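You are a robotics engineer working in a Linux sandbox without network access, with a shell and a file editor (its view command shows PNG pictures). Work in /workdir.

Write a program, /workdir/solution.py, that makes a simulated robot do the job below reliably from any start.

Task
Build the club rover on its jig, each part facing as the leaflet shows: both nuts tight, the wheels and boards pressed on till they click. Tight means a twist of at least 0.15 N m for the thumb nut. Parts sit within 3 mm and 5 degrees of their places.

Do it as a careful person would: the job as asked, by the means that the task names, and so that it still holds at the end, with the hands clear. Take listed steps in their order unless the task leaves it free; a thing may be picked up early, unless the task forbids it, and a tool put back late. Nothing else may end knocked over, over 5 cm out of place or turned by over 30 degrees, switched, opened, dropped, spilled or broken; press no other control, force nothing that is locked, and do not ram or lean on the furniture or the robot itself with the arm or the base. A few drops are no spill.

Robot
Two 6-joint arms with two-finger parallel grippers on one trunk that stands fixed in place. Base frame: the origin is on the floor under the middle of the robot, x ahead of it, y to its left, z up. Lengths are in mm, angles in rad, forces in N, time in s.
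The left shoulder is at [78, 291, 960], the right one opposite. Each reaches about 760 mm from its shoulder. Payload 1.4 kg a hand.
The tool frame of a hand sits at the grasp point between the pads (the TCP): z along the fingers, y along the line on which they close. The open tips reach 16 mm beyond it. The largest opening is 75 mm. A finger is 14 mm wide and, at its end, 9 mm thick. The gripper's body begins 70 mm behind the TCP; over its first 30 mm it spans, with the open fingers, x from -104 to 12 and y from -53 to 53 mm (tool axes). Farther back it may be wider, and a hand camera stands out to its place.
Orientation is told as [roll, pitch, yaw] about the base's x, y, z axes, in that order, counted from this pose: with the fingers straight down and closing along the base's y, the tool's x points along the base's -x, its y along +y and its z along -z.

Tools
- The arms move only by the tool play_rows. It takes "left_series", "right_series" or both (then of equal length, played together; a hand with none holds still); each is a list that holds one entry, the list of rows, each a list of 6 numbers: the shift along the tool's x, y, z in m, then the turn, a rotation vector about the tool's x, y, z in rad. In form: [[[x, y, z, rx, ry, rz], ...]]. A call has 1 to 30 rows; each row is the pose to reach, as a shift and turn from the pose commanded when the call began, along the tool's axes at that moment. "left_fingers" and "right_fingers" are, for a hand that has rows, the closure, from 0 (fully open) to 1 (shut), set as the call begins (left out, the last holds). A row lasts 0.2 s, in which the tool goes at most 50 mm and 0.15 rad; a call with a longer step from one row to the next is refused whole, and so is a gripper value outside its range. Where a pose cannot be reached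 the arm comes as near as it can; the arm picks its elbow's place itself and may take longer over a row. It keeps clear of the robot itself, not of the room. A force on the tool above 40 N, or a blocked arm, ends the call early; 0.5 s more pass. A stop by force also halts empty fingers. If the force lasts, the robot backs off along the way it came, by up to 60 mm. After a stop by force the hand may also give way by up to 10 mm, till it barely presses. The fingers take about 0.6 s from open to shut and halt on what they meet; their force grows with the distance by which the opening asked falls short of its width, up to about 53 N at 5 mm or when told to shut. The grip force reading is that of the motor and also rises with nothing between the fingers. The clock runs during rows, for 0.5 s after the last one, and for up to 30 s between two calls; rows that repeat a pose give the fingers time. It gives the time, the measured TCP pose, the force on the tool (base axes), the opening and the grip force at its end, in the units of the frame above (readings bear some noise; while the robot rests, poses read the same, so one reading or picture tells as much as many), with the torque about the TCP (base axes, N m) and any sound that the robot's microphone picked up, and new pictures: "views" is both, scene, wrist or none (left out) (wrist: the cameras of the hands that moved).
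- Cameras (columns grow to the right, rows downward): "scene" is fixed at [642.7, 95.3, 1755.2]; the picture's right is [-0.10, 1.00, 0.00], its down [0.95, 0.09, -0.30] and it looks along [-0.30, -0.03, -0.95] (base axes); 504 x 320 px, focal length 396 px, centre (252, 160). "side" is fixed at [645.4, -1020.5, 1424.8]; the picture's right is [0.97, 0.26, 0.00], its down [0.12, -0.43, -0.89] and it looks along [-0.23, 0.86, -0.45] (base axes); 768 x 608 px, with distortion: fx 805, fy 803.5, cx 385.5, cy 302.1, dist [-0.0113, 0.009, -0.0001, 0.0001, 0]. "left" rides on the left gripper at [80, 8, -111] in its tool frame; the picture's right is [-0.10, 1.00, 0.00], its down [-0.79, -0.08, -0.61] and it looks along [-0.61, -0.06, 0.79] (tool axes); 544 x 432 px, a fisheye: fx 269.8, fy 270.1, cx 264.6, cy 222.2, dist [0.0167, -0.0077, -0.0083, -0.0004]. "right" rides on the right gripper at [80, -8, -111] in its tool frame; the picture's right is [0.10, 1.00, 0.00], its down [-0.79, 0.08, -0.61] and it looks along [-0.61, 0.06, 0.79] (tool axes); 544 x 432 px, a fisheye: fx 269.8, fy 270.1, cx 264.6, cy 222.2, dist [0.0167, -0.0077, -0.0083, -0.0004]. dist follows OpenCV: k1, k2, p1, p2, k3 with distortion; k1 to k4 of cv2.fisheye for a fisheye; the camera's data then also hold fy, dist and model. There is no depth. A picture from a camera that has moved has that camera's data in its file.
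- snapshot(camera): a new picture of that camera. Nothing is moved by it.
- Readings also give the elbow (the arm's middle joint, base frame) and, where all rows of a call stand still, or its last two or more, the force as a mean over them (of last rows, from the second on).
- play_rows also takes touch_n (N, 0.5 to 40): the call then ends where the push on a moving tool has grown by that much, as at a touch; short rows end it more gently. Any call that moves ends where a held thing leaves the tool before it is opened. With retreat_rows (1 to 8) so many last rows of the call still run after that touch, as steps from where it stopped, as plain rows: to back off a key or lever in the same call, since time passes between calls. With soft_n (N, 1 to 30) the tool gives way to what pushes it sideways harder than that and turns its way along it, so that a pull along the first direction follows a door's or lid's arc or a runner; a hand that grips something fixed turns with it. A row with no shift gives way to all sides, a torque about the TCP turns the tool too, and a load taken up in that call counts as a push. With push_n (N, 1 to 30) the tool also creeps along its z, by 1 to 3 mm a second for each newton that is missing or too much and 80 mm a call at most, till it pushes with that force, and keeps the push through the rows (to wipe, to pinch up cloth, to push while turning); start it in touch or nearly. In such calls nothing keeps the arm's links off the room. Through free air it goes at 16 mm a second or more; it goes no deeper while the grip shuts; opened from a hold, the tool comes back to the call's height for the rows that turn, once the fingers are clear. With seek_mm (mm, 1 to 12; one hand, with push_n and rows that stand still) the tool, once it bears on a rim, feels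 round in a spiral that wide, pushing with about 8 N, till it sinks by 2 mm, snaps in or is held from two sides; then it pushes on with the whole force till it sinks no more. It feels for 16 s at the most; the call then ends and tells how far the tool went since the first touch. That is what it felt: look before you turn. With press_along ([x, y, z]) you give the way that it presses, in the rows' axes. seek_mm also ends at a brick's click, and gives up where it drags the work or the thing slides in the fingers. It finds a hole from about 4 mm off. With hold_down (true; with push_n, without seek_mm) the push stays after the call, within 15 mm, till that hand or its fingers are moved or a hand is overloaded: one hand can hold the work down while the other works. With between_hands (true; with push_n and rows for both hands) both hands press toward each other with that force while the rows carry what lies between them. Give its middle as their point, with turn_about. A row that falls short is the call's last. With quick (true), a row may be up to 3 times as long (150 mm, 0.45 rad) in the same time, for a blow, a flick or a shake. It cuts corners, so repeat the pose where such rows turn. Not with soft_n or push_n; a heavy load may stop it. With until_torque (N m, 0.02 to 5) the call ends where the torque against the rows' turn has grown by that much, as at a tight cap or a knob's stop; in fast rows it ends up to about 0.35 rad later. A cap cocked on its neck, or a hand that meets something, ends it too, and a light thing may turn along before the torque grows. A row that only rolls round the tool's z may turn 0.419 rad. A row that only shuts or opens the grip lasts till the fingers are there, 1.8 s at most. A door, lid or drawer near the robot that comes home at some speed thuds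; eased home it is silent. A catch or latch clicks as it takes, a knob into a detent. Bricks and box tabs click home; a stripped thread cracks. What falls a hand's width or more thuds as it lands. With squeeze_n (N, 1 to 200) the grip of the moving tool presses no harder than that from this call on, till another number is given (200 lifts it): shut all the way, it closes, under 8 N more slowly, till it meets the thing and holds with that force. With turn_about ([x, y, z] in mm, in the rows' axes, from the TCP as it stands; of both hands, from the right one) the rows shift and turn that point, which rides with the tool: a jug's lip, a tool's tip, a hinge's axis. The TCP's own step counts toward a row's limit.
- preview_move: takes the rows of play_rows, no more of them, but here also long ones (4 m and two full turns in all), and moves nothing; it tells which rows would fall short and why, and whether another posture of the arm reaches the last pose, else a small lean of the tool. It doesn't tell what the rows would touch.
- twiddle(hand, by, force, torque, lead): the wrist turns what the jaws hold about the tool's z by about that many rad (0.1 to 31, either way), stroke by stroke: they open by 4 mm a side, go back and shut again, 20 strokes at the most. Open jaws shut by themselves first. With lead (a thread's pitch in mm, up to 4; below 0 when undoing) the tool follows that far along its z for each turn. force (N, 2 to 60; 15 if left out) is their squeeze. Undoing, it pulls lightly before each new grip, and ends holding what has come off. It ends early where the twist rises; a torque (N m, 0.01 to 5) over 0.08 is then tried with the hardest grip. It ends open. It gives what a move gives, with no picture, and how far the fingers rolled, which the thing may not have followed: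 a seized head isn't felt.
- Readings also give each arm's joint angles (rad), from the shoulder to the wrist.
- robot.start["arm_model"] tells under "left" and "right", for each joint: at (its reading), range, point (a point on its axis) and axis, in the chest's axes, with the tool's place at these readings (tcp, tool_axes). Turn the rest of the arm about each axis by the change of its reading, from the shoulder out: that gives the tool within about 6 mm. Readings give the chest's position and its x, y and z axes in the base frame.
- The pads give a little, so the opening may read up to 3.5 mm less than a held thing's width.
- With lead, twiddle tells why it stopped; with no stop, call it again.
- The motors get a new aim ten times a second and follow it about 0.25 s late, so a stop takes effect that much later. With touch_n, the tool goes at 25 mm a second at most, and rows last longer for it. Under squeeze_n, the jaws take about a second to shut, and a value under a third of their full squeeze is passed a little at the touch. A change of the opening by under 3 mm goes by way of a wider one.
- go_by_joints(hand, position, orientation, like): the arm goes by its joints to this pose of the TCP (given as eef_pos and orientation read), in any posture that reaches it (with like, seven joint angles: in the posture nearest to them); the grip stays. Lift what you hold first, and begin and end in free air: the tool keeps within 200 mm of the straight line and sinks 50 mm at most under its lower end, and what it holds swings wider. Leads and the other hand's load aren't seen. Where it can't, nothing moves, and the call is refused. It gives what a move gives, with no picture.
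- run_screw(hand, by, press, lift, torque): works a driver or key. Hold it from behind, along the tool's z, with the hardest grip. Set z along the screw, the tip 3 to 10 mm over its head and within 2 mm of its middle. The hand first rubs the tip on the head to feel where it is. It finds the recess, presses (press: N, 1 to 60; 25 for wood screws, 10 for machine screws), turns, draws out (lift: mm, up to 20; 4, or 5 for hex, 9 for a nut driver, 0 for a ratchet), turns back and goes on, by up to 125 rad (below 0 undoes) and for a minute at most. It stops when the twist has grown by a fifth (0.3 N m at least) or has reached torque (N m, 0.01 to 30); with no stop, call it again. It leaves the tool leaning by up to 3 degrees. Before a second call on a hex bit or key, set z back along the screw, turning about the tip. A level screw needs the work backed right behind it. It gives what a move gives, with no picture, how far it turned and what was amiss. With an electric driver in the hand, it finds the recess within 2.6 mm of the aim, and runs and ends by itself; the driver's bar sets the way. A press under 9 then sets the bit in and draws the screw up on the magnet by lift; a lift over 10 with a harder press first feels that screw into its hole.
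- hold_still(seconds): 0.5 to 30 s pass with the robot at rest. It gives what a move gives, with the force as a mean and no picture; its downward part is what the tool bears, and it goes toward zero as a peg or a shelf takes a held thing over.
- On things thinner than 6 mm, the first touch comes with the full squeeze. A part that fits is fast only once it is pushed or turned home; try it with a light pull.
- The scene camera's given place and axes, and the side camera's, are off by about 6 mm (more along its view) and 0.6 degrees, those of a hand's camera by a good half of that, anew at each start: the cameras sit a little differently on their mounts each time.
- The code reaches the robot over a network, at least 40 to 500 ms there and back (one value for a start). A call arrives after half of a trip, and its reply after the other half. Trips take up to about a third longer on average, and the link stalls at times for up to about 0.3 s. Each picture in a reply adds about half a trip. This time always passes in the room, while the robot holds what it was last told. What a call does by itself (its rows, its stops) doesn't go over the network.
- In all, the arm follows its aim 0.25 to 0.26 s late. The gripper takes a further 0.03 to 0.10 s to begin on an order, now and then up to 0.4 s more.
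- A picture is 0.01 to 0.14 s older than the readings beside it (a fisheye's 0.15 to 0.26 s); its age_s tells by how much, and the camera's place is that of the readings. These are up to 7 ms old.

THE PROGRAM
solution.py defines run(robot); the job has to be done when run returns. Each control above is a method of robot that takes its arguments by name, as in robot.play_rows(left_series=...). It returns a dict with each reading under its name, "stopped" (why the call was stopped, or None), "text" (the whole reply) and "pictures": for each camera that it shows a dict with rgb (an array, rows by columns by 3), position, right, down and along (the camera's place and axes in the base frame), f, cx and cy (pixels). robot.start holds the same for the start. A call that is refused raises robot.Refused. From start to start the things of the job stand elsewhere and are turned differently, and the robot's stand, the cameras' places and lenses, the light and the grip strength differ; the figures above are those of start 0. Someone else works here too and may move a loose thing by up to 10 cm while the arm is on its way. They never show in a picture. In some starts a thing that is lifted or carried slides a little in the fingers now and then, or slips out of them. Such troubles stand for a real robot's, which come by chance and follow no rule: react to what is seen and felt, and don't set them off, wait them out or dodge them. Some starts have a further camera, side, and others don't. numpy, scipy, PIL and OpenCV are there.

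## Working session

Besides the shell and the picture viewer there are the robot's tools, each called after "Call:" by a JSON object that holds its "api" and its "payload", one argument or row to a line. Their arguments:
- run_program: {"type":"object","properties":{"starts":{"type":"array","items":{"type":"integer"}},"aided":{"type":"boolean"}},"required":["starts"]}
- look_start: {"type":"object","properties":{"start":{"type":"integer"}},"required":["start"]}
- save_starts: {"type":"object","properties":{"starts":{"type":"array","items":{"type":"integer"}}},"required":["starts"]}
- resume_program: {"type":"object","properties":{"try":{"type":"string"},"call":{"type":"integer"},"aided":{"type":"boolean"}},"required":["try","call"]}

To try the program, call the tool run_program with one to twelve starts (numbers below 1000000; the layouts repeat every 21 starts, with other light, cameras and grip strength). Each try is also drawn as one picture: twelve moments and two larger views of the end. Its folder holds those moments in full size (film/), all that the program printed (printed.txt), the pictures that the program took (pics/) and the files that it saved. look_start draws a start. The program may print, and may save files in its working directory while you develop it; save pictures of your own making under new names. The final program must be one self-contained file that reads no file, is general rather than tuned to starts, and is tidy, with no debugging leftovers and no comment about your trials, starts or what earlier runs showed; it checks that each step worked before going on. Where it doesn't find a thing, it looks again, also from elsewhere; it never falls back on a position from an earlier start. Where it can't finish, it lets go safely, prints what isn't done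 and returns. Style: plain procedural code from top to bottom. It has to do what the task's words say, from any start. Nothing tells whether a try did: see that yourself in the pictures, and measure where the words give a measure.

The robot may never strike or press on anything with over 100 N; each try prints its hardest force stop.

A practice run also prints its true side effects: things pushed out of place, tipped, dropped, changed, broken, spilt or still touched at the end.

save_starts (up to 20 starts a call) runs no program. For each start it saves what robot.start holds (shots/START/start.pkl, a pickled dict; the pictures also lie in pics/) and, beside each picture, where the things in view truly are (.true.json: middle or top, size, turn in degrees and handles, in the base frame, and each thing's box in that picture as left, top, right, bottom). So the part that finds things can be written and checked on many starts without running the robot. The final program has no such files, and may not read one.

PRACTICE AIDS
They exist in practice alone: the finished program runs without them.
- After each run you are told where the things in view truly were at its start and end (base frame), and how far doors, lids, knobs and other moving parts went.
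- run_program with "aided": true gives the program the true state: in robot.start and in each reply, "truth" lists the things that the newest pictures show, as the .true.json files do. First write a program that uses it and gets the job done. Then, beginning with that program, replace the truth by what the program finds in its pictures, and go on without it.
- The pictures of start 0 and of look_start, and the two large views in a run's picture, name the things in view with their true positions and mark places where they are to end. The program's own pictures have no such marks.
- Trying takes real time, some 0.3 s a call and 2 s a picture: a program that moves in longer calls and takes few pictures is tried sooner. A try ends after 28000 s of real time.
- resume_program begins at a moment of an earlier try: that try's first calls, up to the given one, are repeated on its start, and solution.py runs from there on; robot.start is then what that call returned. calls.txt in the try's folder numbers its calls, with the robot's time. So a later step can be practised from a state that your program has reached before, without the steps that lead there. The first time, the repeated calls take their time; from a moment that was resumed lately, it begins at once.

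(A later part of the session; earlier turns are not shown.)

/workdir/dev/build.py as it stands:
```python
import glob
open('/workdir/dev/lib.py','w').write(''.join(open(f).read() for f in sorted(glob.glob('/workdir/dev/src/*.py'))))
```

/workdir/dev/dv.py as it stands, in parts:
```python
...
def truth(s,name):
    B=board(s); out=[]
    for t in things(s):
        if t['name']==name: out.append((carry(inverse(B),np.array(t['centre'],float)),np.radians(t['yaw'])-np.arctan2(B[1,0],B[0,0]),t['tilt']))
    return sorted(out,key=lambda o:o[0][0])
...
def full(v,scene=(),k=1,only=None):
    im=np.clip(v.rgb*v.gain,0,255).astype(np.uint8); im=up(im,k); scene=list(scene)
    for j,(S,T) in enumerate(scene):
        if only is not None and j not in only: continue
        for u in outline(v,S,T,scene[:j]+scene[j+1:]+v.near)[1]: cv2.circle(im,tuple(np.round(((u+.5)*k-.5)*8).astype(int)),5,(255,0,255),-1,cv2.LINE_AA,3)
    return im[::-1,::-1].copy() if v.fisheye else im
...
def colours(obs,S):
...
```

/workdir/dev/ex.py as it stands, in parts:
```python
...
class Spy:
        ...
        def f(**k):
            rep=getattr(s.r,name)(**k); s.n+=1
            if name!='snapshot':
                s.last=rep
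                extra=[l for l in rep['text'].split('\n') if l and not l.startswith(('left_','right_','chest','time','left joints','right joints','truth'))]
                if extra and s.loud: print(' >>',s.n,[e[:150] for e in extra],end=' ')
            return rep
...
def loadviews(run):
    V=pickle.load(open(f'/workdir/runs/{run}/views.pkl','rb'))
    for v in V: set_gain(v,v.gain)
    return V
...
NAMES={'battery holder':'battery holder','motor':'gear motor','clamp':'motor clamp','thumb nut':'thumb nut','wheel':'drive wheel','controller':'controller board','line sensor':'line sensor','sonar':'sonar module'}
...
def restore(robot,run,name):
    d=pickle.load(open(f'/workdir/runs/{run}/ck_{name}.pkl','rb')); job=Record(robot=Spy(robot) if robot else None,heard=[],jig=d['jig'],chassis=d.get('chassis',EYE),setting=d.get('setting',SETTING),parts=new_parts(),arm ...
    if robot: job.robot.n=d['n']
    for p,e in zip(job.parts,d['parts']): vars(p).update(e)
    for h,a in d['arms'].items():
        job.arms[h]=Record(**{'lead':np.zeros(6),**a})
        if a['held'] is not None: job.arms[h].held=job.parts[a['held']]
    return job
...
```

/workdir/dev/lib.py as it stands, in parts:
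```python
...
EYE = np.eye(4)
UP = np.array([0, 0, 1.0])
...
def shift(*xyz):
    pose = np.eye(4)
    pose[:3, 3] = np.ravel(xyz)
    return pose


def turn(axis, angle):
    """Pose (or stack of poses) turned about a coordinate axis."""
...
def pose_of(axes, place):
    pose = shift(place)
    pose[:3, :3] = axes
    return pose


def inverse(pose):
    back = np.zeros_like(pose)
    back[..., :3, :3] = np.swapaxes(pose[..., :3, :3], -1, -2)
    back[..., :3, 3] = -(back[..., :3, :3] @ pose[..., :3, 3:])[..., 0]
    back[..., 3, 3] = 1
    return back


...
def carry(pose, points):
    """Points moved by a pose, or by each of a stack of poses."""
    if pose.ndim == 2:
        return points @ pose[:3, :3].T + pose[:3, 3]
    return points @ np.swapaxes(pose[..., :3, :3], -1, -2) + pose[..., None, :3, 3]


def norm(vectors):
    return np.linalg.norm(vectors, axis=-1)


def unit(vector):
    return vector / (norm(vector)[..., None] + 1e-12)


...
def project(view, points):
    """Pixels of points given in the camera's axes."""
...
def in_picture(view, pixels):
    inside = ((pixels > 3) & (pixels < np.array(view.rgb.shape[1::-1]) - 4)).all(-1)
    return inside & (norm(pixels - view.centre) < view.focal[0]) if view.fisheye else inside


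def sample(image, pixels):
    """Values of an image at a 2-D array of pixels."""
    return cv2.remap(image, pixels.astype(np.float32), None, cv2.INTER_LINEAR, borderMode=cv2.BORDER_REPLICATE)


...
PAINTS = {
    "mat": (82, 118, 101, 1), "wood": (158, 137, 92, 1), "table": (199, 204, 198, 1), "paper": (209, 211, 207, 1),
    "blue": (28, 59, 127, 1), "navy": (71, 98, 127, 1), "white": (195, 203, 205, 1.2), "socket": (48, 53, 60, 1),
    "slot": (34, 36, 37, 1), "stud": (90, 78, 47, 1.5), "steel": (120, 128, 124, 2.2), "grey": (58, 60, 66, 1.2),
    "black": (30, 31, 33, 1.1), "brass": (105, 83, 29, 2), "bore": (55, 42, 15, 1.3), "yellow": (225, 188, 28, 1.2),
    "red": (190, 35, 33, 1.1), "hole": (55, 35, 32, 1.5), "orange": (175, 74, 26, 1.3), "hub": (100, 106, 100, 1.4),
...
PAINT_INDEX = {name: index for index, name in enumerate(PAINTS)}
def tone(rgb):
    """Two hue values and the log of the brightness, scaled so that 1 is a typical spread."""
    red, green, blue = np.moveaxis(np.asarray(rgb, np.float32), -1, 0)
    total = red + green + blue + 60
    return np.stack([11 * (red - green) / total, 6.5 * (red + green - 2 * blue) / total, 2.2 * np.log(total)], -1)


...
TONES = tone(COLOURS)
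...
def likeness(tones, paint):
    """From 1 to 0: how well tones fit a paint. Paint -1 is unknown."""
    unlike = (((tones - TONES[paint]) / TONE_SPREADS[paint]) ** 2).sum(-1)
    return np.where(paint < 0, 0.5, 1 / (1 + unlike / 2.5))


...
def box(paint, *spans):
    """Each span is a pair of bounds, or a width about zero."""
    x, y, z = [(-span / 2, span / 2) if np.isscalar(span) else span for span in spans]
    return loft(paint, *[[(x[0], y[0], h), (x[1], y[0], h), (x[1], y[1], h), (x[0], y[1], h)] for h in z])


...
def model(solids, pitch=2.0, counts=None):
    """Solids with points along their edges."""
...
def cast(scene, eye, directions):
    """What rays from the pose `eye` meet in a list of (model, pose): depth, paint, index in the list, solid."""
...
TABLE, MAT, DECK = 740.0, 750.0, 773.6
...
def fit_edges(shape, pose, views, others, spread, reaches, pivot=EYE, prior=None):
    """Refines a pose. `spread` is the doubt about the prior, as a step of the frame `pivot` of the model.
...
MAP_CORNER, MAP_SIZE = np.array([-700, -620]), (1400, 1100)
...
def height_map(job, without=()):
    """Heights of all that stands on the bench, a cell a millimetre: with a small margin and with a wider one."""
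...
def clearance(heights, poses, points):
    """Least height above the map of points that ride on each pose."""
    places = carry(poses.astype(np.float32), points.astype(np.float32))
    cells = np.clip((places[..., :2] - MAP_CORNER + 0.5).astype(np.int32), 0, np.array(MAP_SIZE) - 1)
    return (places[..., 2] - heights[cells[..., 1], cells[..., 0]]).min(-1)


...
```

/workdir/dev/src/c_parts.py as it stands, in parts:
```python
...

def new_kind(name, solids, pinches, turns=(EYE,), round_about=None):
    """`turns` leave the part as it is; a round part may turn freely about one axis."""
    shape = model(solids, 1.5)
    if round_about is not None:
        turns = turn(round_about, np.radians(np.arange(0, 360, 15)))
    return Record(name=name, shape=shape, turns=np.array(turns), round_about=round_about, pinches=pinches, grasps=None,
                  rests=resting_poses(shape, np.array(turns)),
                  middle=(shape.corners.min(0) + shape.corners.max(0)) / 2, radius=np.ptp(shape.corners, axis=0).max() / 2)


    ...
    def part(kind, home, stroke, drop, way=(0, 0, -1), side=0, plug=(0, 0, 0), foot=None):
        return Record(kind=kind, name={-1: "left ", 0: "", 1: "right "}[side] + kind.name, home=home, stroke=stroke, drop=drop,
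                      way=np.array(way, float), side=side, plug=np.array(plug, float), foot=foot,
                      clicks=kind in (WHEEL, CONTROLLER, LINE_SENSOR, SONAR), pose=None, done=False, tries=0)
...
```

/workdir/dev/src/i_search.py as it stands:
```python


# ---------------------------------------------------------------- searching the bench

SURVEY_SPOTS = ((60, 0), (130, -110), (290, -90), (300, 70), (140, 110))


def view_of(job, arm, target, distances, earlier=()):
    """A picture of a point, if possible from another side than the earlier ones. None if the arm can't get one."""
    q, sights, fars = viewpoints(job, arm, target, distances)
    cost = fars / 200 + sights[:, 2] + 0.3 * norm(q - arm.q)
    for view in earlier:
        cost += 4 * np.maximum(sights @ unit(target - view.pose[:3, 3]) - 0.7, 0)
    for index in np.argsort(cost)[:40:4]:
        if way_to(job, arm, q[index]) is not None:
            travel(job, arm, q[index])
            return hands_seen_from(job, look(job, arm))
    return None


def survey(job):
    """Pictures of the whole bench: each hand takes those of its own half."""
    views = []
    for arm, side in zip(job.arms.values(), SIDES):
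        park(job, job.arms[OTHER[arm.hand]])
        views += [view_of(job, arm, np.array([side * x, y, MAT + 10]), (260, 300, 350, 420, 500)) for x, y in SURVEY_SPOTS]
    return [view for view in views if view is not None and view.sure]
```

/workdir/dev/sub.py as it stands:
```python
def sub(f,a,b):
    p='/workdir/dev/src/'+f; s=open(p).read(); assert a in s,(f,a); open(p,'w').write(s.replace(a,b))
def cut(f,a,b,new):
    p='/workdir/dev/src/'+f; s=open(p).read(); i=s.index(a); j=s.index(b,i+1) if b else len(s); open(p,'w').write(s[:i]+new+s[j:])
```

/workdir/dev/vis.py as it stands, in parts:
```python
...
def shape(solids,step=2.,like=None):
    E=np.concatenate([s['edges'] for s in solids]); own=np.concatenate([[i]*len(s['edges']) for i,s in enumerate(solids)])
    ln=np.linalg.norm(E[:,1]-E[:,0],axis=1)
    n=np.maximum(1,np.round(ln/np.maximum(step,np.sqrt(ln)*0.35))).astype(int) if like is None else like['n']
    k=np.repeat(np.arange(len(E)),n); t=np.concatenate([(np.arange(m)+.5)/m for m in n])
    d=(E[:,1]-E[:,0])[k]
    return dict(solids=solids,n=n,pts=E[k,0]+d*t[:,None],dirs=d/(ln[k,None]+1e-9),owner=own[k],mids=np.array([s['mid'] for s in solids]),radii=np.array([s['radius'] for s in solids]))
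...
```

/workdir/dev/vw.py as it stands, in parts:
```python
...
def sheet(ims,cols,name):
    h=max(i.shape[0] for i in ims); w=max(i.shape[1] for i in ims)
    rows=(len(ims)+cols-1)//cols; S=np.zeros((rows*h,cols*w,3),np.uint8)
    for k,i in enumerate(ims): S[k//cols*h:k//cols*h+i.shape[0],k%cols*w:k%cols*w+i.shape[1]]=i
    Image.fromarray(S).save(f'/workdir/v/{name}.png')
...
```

```bash
cd /workdir/dev; export OMP_NUM_THREADS=1 OPENBLAS_NUM_THREADS=1
cat > e2.py <<'E'
from sub import *
open('/workdir/dev/src/i_search.py','a').write('''

def backdrop(job, view, ways, others):
    """Along a 2-D array of rays: the picture's tones, how well the known things explain them, and how far these are."""
    pixels = project(view, ways)
    tones = tone(sample(view.image, pixels))
    depth, paint, thing, _ = cast([(UNKNOWN, EYE), (job.setting, EYE)] + others + view.near, view.pose, ways.reshape(-1, 3))
    depth, paint = np.where(thing == 0, 1e4, depth).reshape(ways.shape[:2]), np.where(thing == 0, -1, paint).reshape(ways.shape[:2])
    explained = np.zeros(paint.shape)
    for index in np.unique(paint):
        lit = tones.copy()
        lit[..., 2] += np.clip(TONES[index, 2] - tones[..., 2], 0, 1.5) * 0.6
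        explained = np.maximum(explained, cv2.dilate(np.uint8(paint == index), np.ones((3, 3))) * likeness(lit, index))
    return tones, explained, np.where(in_picture(view, pixels), depth, 0)


def evidence(tones, explained, paint):
    """Log of the odds that pixels show a paint rather than what is known to be there."""
    return np.log((likeness(tones, paint) + 0.1) / (explained + 0.1))


def likely_spots(job, kind, views, others, count):
    """Points just above the bench where the pictures show most of a part's telling colours."""
    grid = np.moveaxis(np.mgrid[-440:441:4, -204:205:4], 0, -1)
    floor = height_map(job, job.parts)[0][grid[..., 1] - MAP_CORNER[1], grid[..., 0] - MAP_CORNER[0]]
    points = np.dstack([grid, np.minimum(floor, DECK) + 10])
    total, weights = 0, 0.3
    for view in views:
        local = carry(inverse(view.pose), points)
        tones, explained, depth = backdrop(job, view, unit(local), others)
        weight = (depth > norm(local) - 15) * np.minimum(300 / norm(local), 1.5) ** 3
        odds = np.max([evidence(tones, explained, PAINT_INDEX[paint]) for paint in kind.telling], 0)
        total, weights = total + weight * np.maximum(odds, 0) ** 2, weights + weight
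    heat, spots = cv2.GaussianBlur(total / weights, (0, 0), kind.radius / 10), []
    while len(spots) < count and (not spots or heat.max() > 0.2 * spots[0][1]):
        spots.append((points[np.unravel_index(heat.argmax(), heat.shape)], heat.max()))
        heat[norm(grid - spots[-1][0][:2]) < 1.3 * kind.radius + 10] = 0
    return [spot for spot, _ in spots]


def appearances(kind):
    """For each direction of sight: evenly spread points on the part as it looks from there, their paints, and its area."""
    if kind.looks is None:
        points, paints, areas = [], [], []
        grid = np.mgrid[-1.3:1.3:44j, -1.3:1.3:44j, 60:61].reshape(3, -1).T
        for sight in SIGHTS:
            axes = Rotation.align_vectors([sight], [UP])[0].as_matrix()
            eye = pose_of(axes, kind.middle - 60 * kind.radius * sight)
            depth, paint, thing, _ = cast([(kind.shape, EYE)], eye, unit(grid))
            seen = np.flatnonzero(thing == 0)
            chosen = seen[(np.arange(110) * 0.618034 % 1 * len(seen)).astype(int)]
            points.append(carry(eye, unit(grid)[chosen] * depth[chosen, None]))
            paints.append(paint[chosen])
            areas.append(len(seen) * (kind.radius * 2.6 / 43) ** 2)
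        kind.looks = np.float32(points), np.array(paints), np.array(areas)
    return kind.looks


def patch_about(job, view, kind, spot, others):
    """The evidence for each of a part's paints round a spot, as a pinhole camera aimed there would see it: a pixel a mm."""
    toward = carry(inverse(view.pose), spot)
    far, half = norm(toward), int(1.3 * kind.radius + 25)
    aim = pose_of(Rotation.align_vectors([toward], [UP])[0].as_matrix(), (0, 0, 0))
    ways = np.moveaxis(np.mgrid[-half:half + 1, -half:half + 1], 0, -1)
    ways = unit(np.dstack([ways, np.full(ways.shape[:2], far)]))
    tones, explained, depth = backdrop(job, view, carry(aim, ways), others)
    odds = np.zeros((len(PAINTS),) + depth.shape, np.float32)
    for paint in {solid.paint for solid in kind.shape.solids}:
        odds[paint] = evidence(tones, explained, paint)
    middle = depth[half - 12:half + 13, half - 12:half + 13]
    return Record(view=view, pose=view.pose @ aim, far=far, half=half, odds=odds, depth=depth * ways[..., 2],
                  worth=(middle > far - 30).mean() / far)


def colour_score(kind, patches, poses):
    """The evidence for a part at each of these poses, as an area."""
    points, paints, areas = appearances(kind)
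    total = 0
    for patch in patches:
        local = np.float32(inverse(patch.pose) @ poses)
        look_ = (local[:, 2, :3] @ SIGHTS.T).argmax(1)
        seen = carry(local, points[look_])
        cells = np.clip(seen[..., :2] * (patch.far / seen[..., 2:]) + patch.half + 0.5, 0, 2 * patch.half).astype(np.int32)
        odds = patch.odds[paints[look_], cells[..., 0], cells[..., 1]] * (seen[..., 2] < patch.depth[cells[..., 0], cells[..., 1]] + 3)
        total = total + odds.mean(1) * areas[look_] * patch.worth
    return total / sum(patch.worth for patch in patches)


def differences(kind, pose, poses):
    """How far a part's outline would have to move from one pose to each of the others."""
    middles = norm(carry(poses, kind.middle[None])[:, 0] - carry(pose, kind.middle))
    cosines = (np.einsum("tij,nij->tn", (pose @ kind.turns)[:, :3, :3], poses[:, :3, :3]).max(0) - 1) / 2
    return middles + kind.radius * np.arccos(np.clip(cosines, -1, 1))


def distinct_best(kind, poses, scores, count, spacing):
    chosen, scores = [], scores.copy()
    while len(chosen) < count and scores.max() > -np.inf:
        chosen.append(scores.argmax())
        scores[differences(kind, poses[chosen[-1]], poses) < spacing * kind.radius] = -np.inf
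    return poses[chosen]


def search_pose(job, part, views, spot, others):
    """The pose near a spot in which a part explains the pictures best, with the fit's quality. None if the spot isn't seen."""
    kind, random = part.kind, np.random.default_rng(0)
    views = sorted(views, key=lambda view: norm(view.pose[:3, 3] - spot))
    views = [view for view in views if in_picture(view, project(view, carry(inverse(view.pose), spot)))][:6]
    patches = sorted((patch_about(job, view, kind, spot, others) for view in views), key=lambda patch: -patch.worth)[:4]
    patches = [patch for patch in patches if patch.worth > 1e-3]
    if not patches:
        return None
    lying = np.array([turn(2, yaw) @ rest.pose for rest in kind.rests for yaw in np.radians(np.arange(0, 360, 15))])
    poses = np.tile(EYE, (5000, 1, 1))
    poses[:, :3, :3] = Rotation.random(len(poses), random_state=1).as_matrix()
    poses[:2500, :3, :3] = lying[np.arange(2500) % len(lying), :3, :3]
    poses[:, :3, 3] = spot + random.normal(0, 2 + kind.radius / 6, (len(poses), 3)) - poses[:, :3, :3] @ kind.middle
    poses[:, 2, 3] -= clearance(height_map(job, job.parts)[0], poses, kind.shape.corners[::2])
    poses = distinct_best(kind, poses, colour_score(kind, patches, poses), 32, 0.5)
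    for size in np.geomspace(1, 0.15, 12):
        nudges = np.tile(EYE, (len(poses), int(900 / len(poses)), 1, 1))
        steps = random.normal(0, size, nudges[:, 1:].shape[:2] + (6,)) * (3, 3, 3, 0.16, 0.16, 0.16)
        nudges[:, 1:, :3, :3] = Rotation.from_rotvec(steps[..., 3:].reshape(-1, 3)).as_matrix().reshape(steps.shape[:2] + (3, 3))
        nudges[:, 1:, :3, 3] = steps[..., :3]
        tried = poses[:, None] @ shift(kind.middle) @ nudges @ shift(-kind.middle)
        scores = colour_score(kind, patches, tried.reshape(-1, 4, 4)).reshape(tried.shape[:2])
        poses = distinct_best(kind, tried[np.arange(len(tried)), scores.argmax(1)], scores.max(1), max(4, int(0.8 * len(tried))), 0.4)
    scene, fits = [(job.setting, EYE)] + others, []
    for pose in poses:
        found = fit_edges(kind.shape, pose, [patch.view for patch in patches], scene, (3, 3, 3, 0.15, 0.15, 0.15), (4, 2), shift(kind.middle))
        found.colour = colour_score(kind, patches, found.pose[None])[0] / appearances(kind)[2].mean()
        found.quality, found.views = found.score * max(found.colour, 0), [patch.view for patch in patches]
        fits.append(found)
    job.fits = fits  #dbg
    return max(fits, key=lambda found: found.quality)
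''')
sub('i_search.py','(140, 110))\n','''(140, 110))
SIGHTS = unit(np.array([np.cos(np.arange(200) * 2.39996), np.sin(np.arange(200) * 2.39996), np.tan(np.arcsin(np.linspace(-0.995, 0.995, 200)))]).T)
UNKNOWN = model([box("paper", 470, (192, 560), (TABLE, TABLE + 0.1)), box("paper", (-700, -395), (70, 560), (TABLE, TABLE + 0.1)),
                 box("paper", (405, 700), (75, 560), (MAT, MAT + 0.1))], 50)
''')
sub('c_parts.py','def new_kind(name, solids, pinches,','def new_kind(name, solids, telling, pinches,')
sub('c_parts.py','pinches=pinches, grasps=None,','pinches=pinches, grasps=None,\n                  telling=telling.split(), looks=None,')
for k,t in dict(battery='cell copper',motor='yellow',clamp='red',nut='brass',wheel='black orange',controller='green',line_sensor='maroon',sonar='teal').items():
    sub('c_parts.py',f', {k}_solids(), ',f', {k}_solids(), "{t}", ')
E
python3 e2.py; python3 build.py; cat > t3.py <<'E'
from ex import *
import time,glob
def load_survey(s):
    run=f'032_start{s}'; job=restore(None,run,'0'); V=loadviews(run); return job,V
if __name__=='__main__':
  for s in map(int,sys.argv[1:]):
    job,V=load_survey(s); print('==',s,s%21)
    for p in job.parts:
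        if p.side>0: continue
        t=time.time(); spots=likely_spots(job,p.kind,V,[],4); t1=time.time()-t; T=truth(s%21,NAMES[p.kind.name]); o=f'{p.kind.name[:6]} {t1:.1f}'
        for sp in spots:
            t=time.time(); f=search_pose(job,p,V,sp,[])
            if f is None: o+=' none'; continue
            c=carry(f.pose,p.kind.middle); d=min(norm(c-x[0]) for x in T); d0=min(norm(sp-x[0]) for x in T)
            o+=f' | d{d0:.0f}>{d:.1f} e{f.score:.2f} c{f.colour:.2f}'+(f' 2nd{sorted(x.quality for x in job.fits)[-2]/max(f.quality,1e-3):.2f}' if d<10 else '')
        print(o,f'{time.time()-t:.1f}s')
E
python3 t3.py 105 110
```

```text
== 105 0
batter 0.6 | d228>223.1 e0.07 c0.09 | d13>2.7 e0.49 c0.58 2nd0.87 | d183>211.6 e0.09 c0.03 | d274>300.7 e0.35 c0.38 0.3s
motor 0.5 | d17>0.8 e0.57 c0.89 2nd0.73 | d15>1.2 e0.59 c0.78 2nd0.69 1.1s
clamp 0.5 | d16>0.9 e0.49 c1.06 2nd0.98 | d381>390.3 e0.21 c-0.04 1.1s
thumb  0.5 | d5>1.6 e0.67 c1.24 2nd0.97 | d3>2.1 e0.66 c1.19 2nd0.85 | d243>249.5 e0.23 c1.32 | d85>83.8 e0.26 c1.21 0.8s
wheel 0.5 | d173>180.7 e0.12 c0.41 | d252>246.6 e0.28 c0.43 | d255>250.8 e0.20 c0.24 | d243>246.0 e0.27 c0.45 1.2s
contro 0.5 | d280>281.2 e0.16 c0.15 | d13>2.1 e0.46 c0.28 2nd0.31 1.0s
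line s 0.5 | d366>365.5 e0.31 c0.97 | d25>2.9 e0.56 c0.66 2nd0.60 1.1s
sonar 0.5 | d20>19.6 e0.38 c0.21 | d21>9.2 e0.39 c0.19 2nd0.24 1.2s
== 110 5
batter 0.8 | d138>134.2 e0.10 c0.13 | d123>131.2 e0.21 c0.06 | d166>143.7 e0.07 c0.07 | d11>1.1 e0.49 c0.41 2nd0.97 1.0s
motor 0.7 | d18>0.7 e0.58 c0.77 2nd0.70 | d11>2.5 e0.54 c0.80 2nd0.74 1.4s
clamp 0.6 | d2>1.7 e0.53 c1.29 2nd0.97 1.7s
thumb  0.5 | d174>172.4 e0.23 c1.36 | d464>462.3 e0.28 c1.23 | d459>459.6 e0.23 c1.26 | d4>2.1 e0.64 c0.60 2nd0.81 1.2s
wheel 0.6 | d177>171.1 e0.13 c0.44 | d176>190.2 e0.54 c0.37 | d208>193.4 e0.13 c0.40 | d155>158.4 e0.12 c0.33 1.3s
contro 0.5 | d17>1.3 e0.57 c0.46 2nd0.49 | d463>462.3 e0.15 c0.15 1.0s
line s 0.5 | d615>626.0 e0.22 c0.93 | d671>631.8 e0.29 c0.85 | d560>598.0 e0.27 c0.83 1.1s
sonar 0.5 | d10>2.3 e0.49 c0.12 2nd1.00 | d30>24.9 e0.32 c0.08 1.1s
```

```bash
cd /workdir/dev; export OMP_NUM_THREADS=1 OPENBLAS_NUM_THREADS=1; cat > t4.py <<'E'
from t3 import *
job,V=load_survey(int(sys.argv[1]))
grid = np.moveaxis(np.mgrid[-440:441:4, -204:205:4], 0, -1)
floor = height_map(job, job.parts)[0][grid[..., 1] - MAP_CORNER[1], grid[..., 0] - MAP_CORNER[0]]
points = np.dstack([grid, np.minimum(floor, DECK) + 10]); ims=[]
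for view in V[1::2][:4]+V[:1]:
    local = carry(inverse(view.pose), points); tones, explained, depth = backdrop(job, view, unit(local), [])
    ok=(depth > norm(local) - 15)
    rgb=np.clip(sample(view.image,project(view,local)),0,255)*(ok*.7+.3)[...,None]
    ev=lambda ps:np.maximum(np.max([evidence(tones, explained, PAINT_INDEX[p]) for p in ps],0),0)*ok
    e=np.clip(np.dstack([ev(['brass']),ev(['cell','copper']),ev(['black','orange'])])*150,0,255)
    ims+=[up(np.uint8(x).transpose(1,0,2)[::-1].copy(),2.6) for x in(rgb,e)]
sheet(ims,2,'a')
E
python3 t4.py 110
```

```text
(no output)
```

View /workdir/v/a.png

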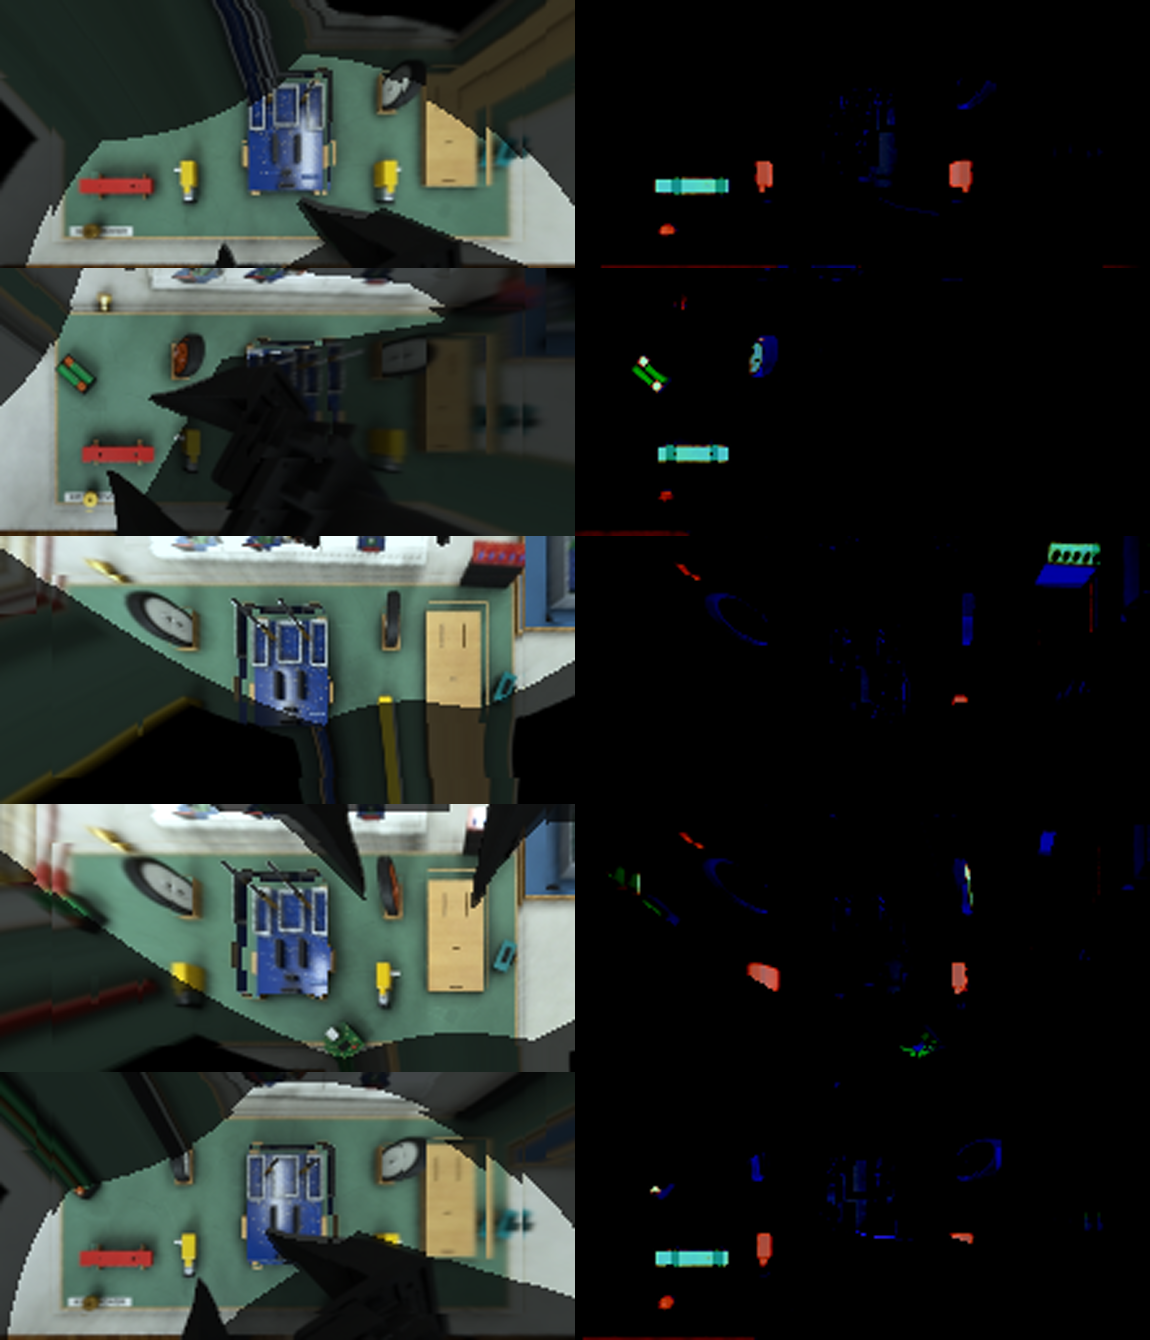

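```bash
cd /workdir; ls; ls dev dev/src; wc -l dev/src/*.py
```

```text
dev
pics
runs
shots
solution.py
start0
v
dev:
V.pkl
V2.pkl
W.pkl
__pycache__
ba.pkl
ba.py
ba2.pkl
ba2.py
build.py
c2.py
cam.py
ch.pkl
crop.py
dv.py
e1.py
e2.py
ex.py
f_ch.py
f_g.py
f_g2.py
f_g3.py
f_k.py
f_m.py
f_p.py
f_w.py
f_w2.py
kin.py
lib.py
mfit.py
mont.py
o1.py
o2.py
src
sub.py
t1.py
t2.py
t3.py
t4.py
t_cal.py
t_cal2.py
t_dir.py
t_jig.py
t_m.py
t_reach.py
t_x.py
tab.py
tri.py
vis.py
vw.py
xp.py

dev/src:
a_geom.py
b_solid.py
c_models.py
c_parts.py
d_track.py
e_calib.py
g_clear.py
h_move.py
i_find.py
i_search.py
j_plan.py
k_handle.py
l_turn.py
  205 dev/src/a_geom.py
  108 dev/src/b_solid.py
   72 dev/src/c_models.py
  180 dev/src/c_parts.py
   72 dev/src/d_track.py
  182 dev/src/e_calib.py
   72 dev/src/g_clear.py
  241 dev/src/h_move.py
   69 dev/src/i_find.py
  165 dev/src/i_search.py
  144 dev/src/j_plan.py
  232 dev/src/k_handle.py
   66 dev/src/l_turn.py
 1808 total
```

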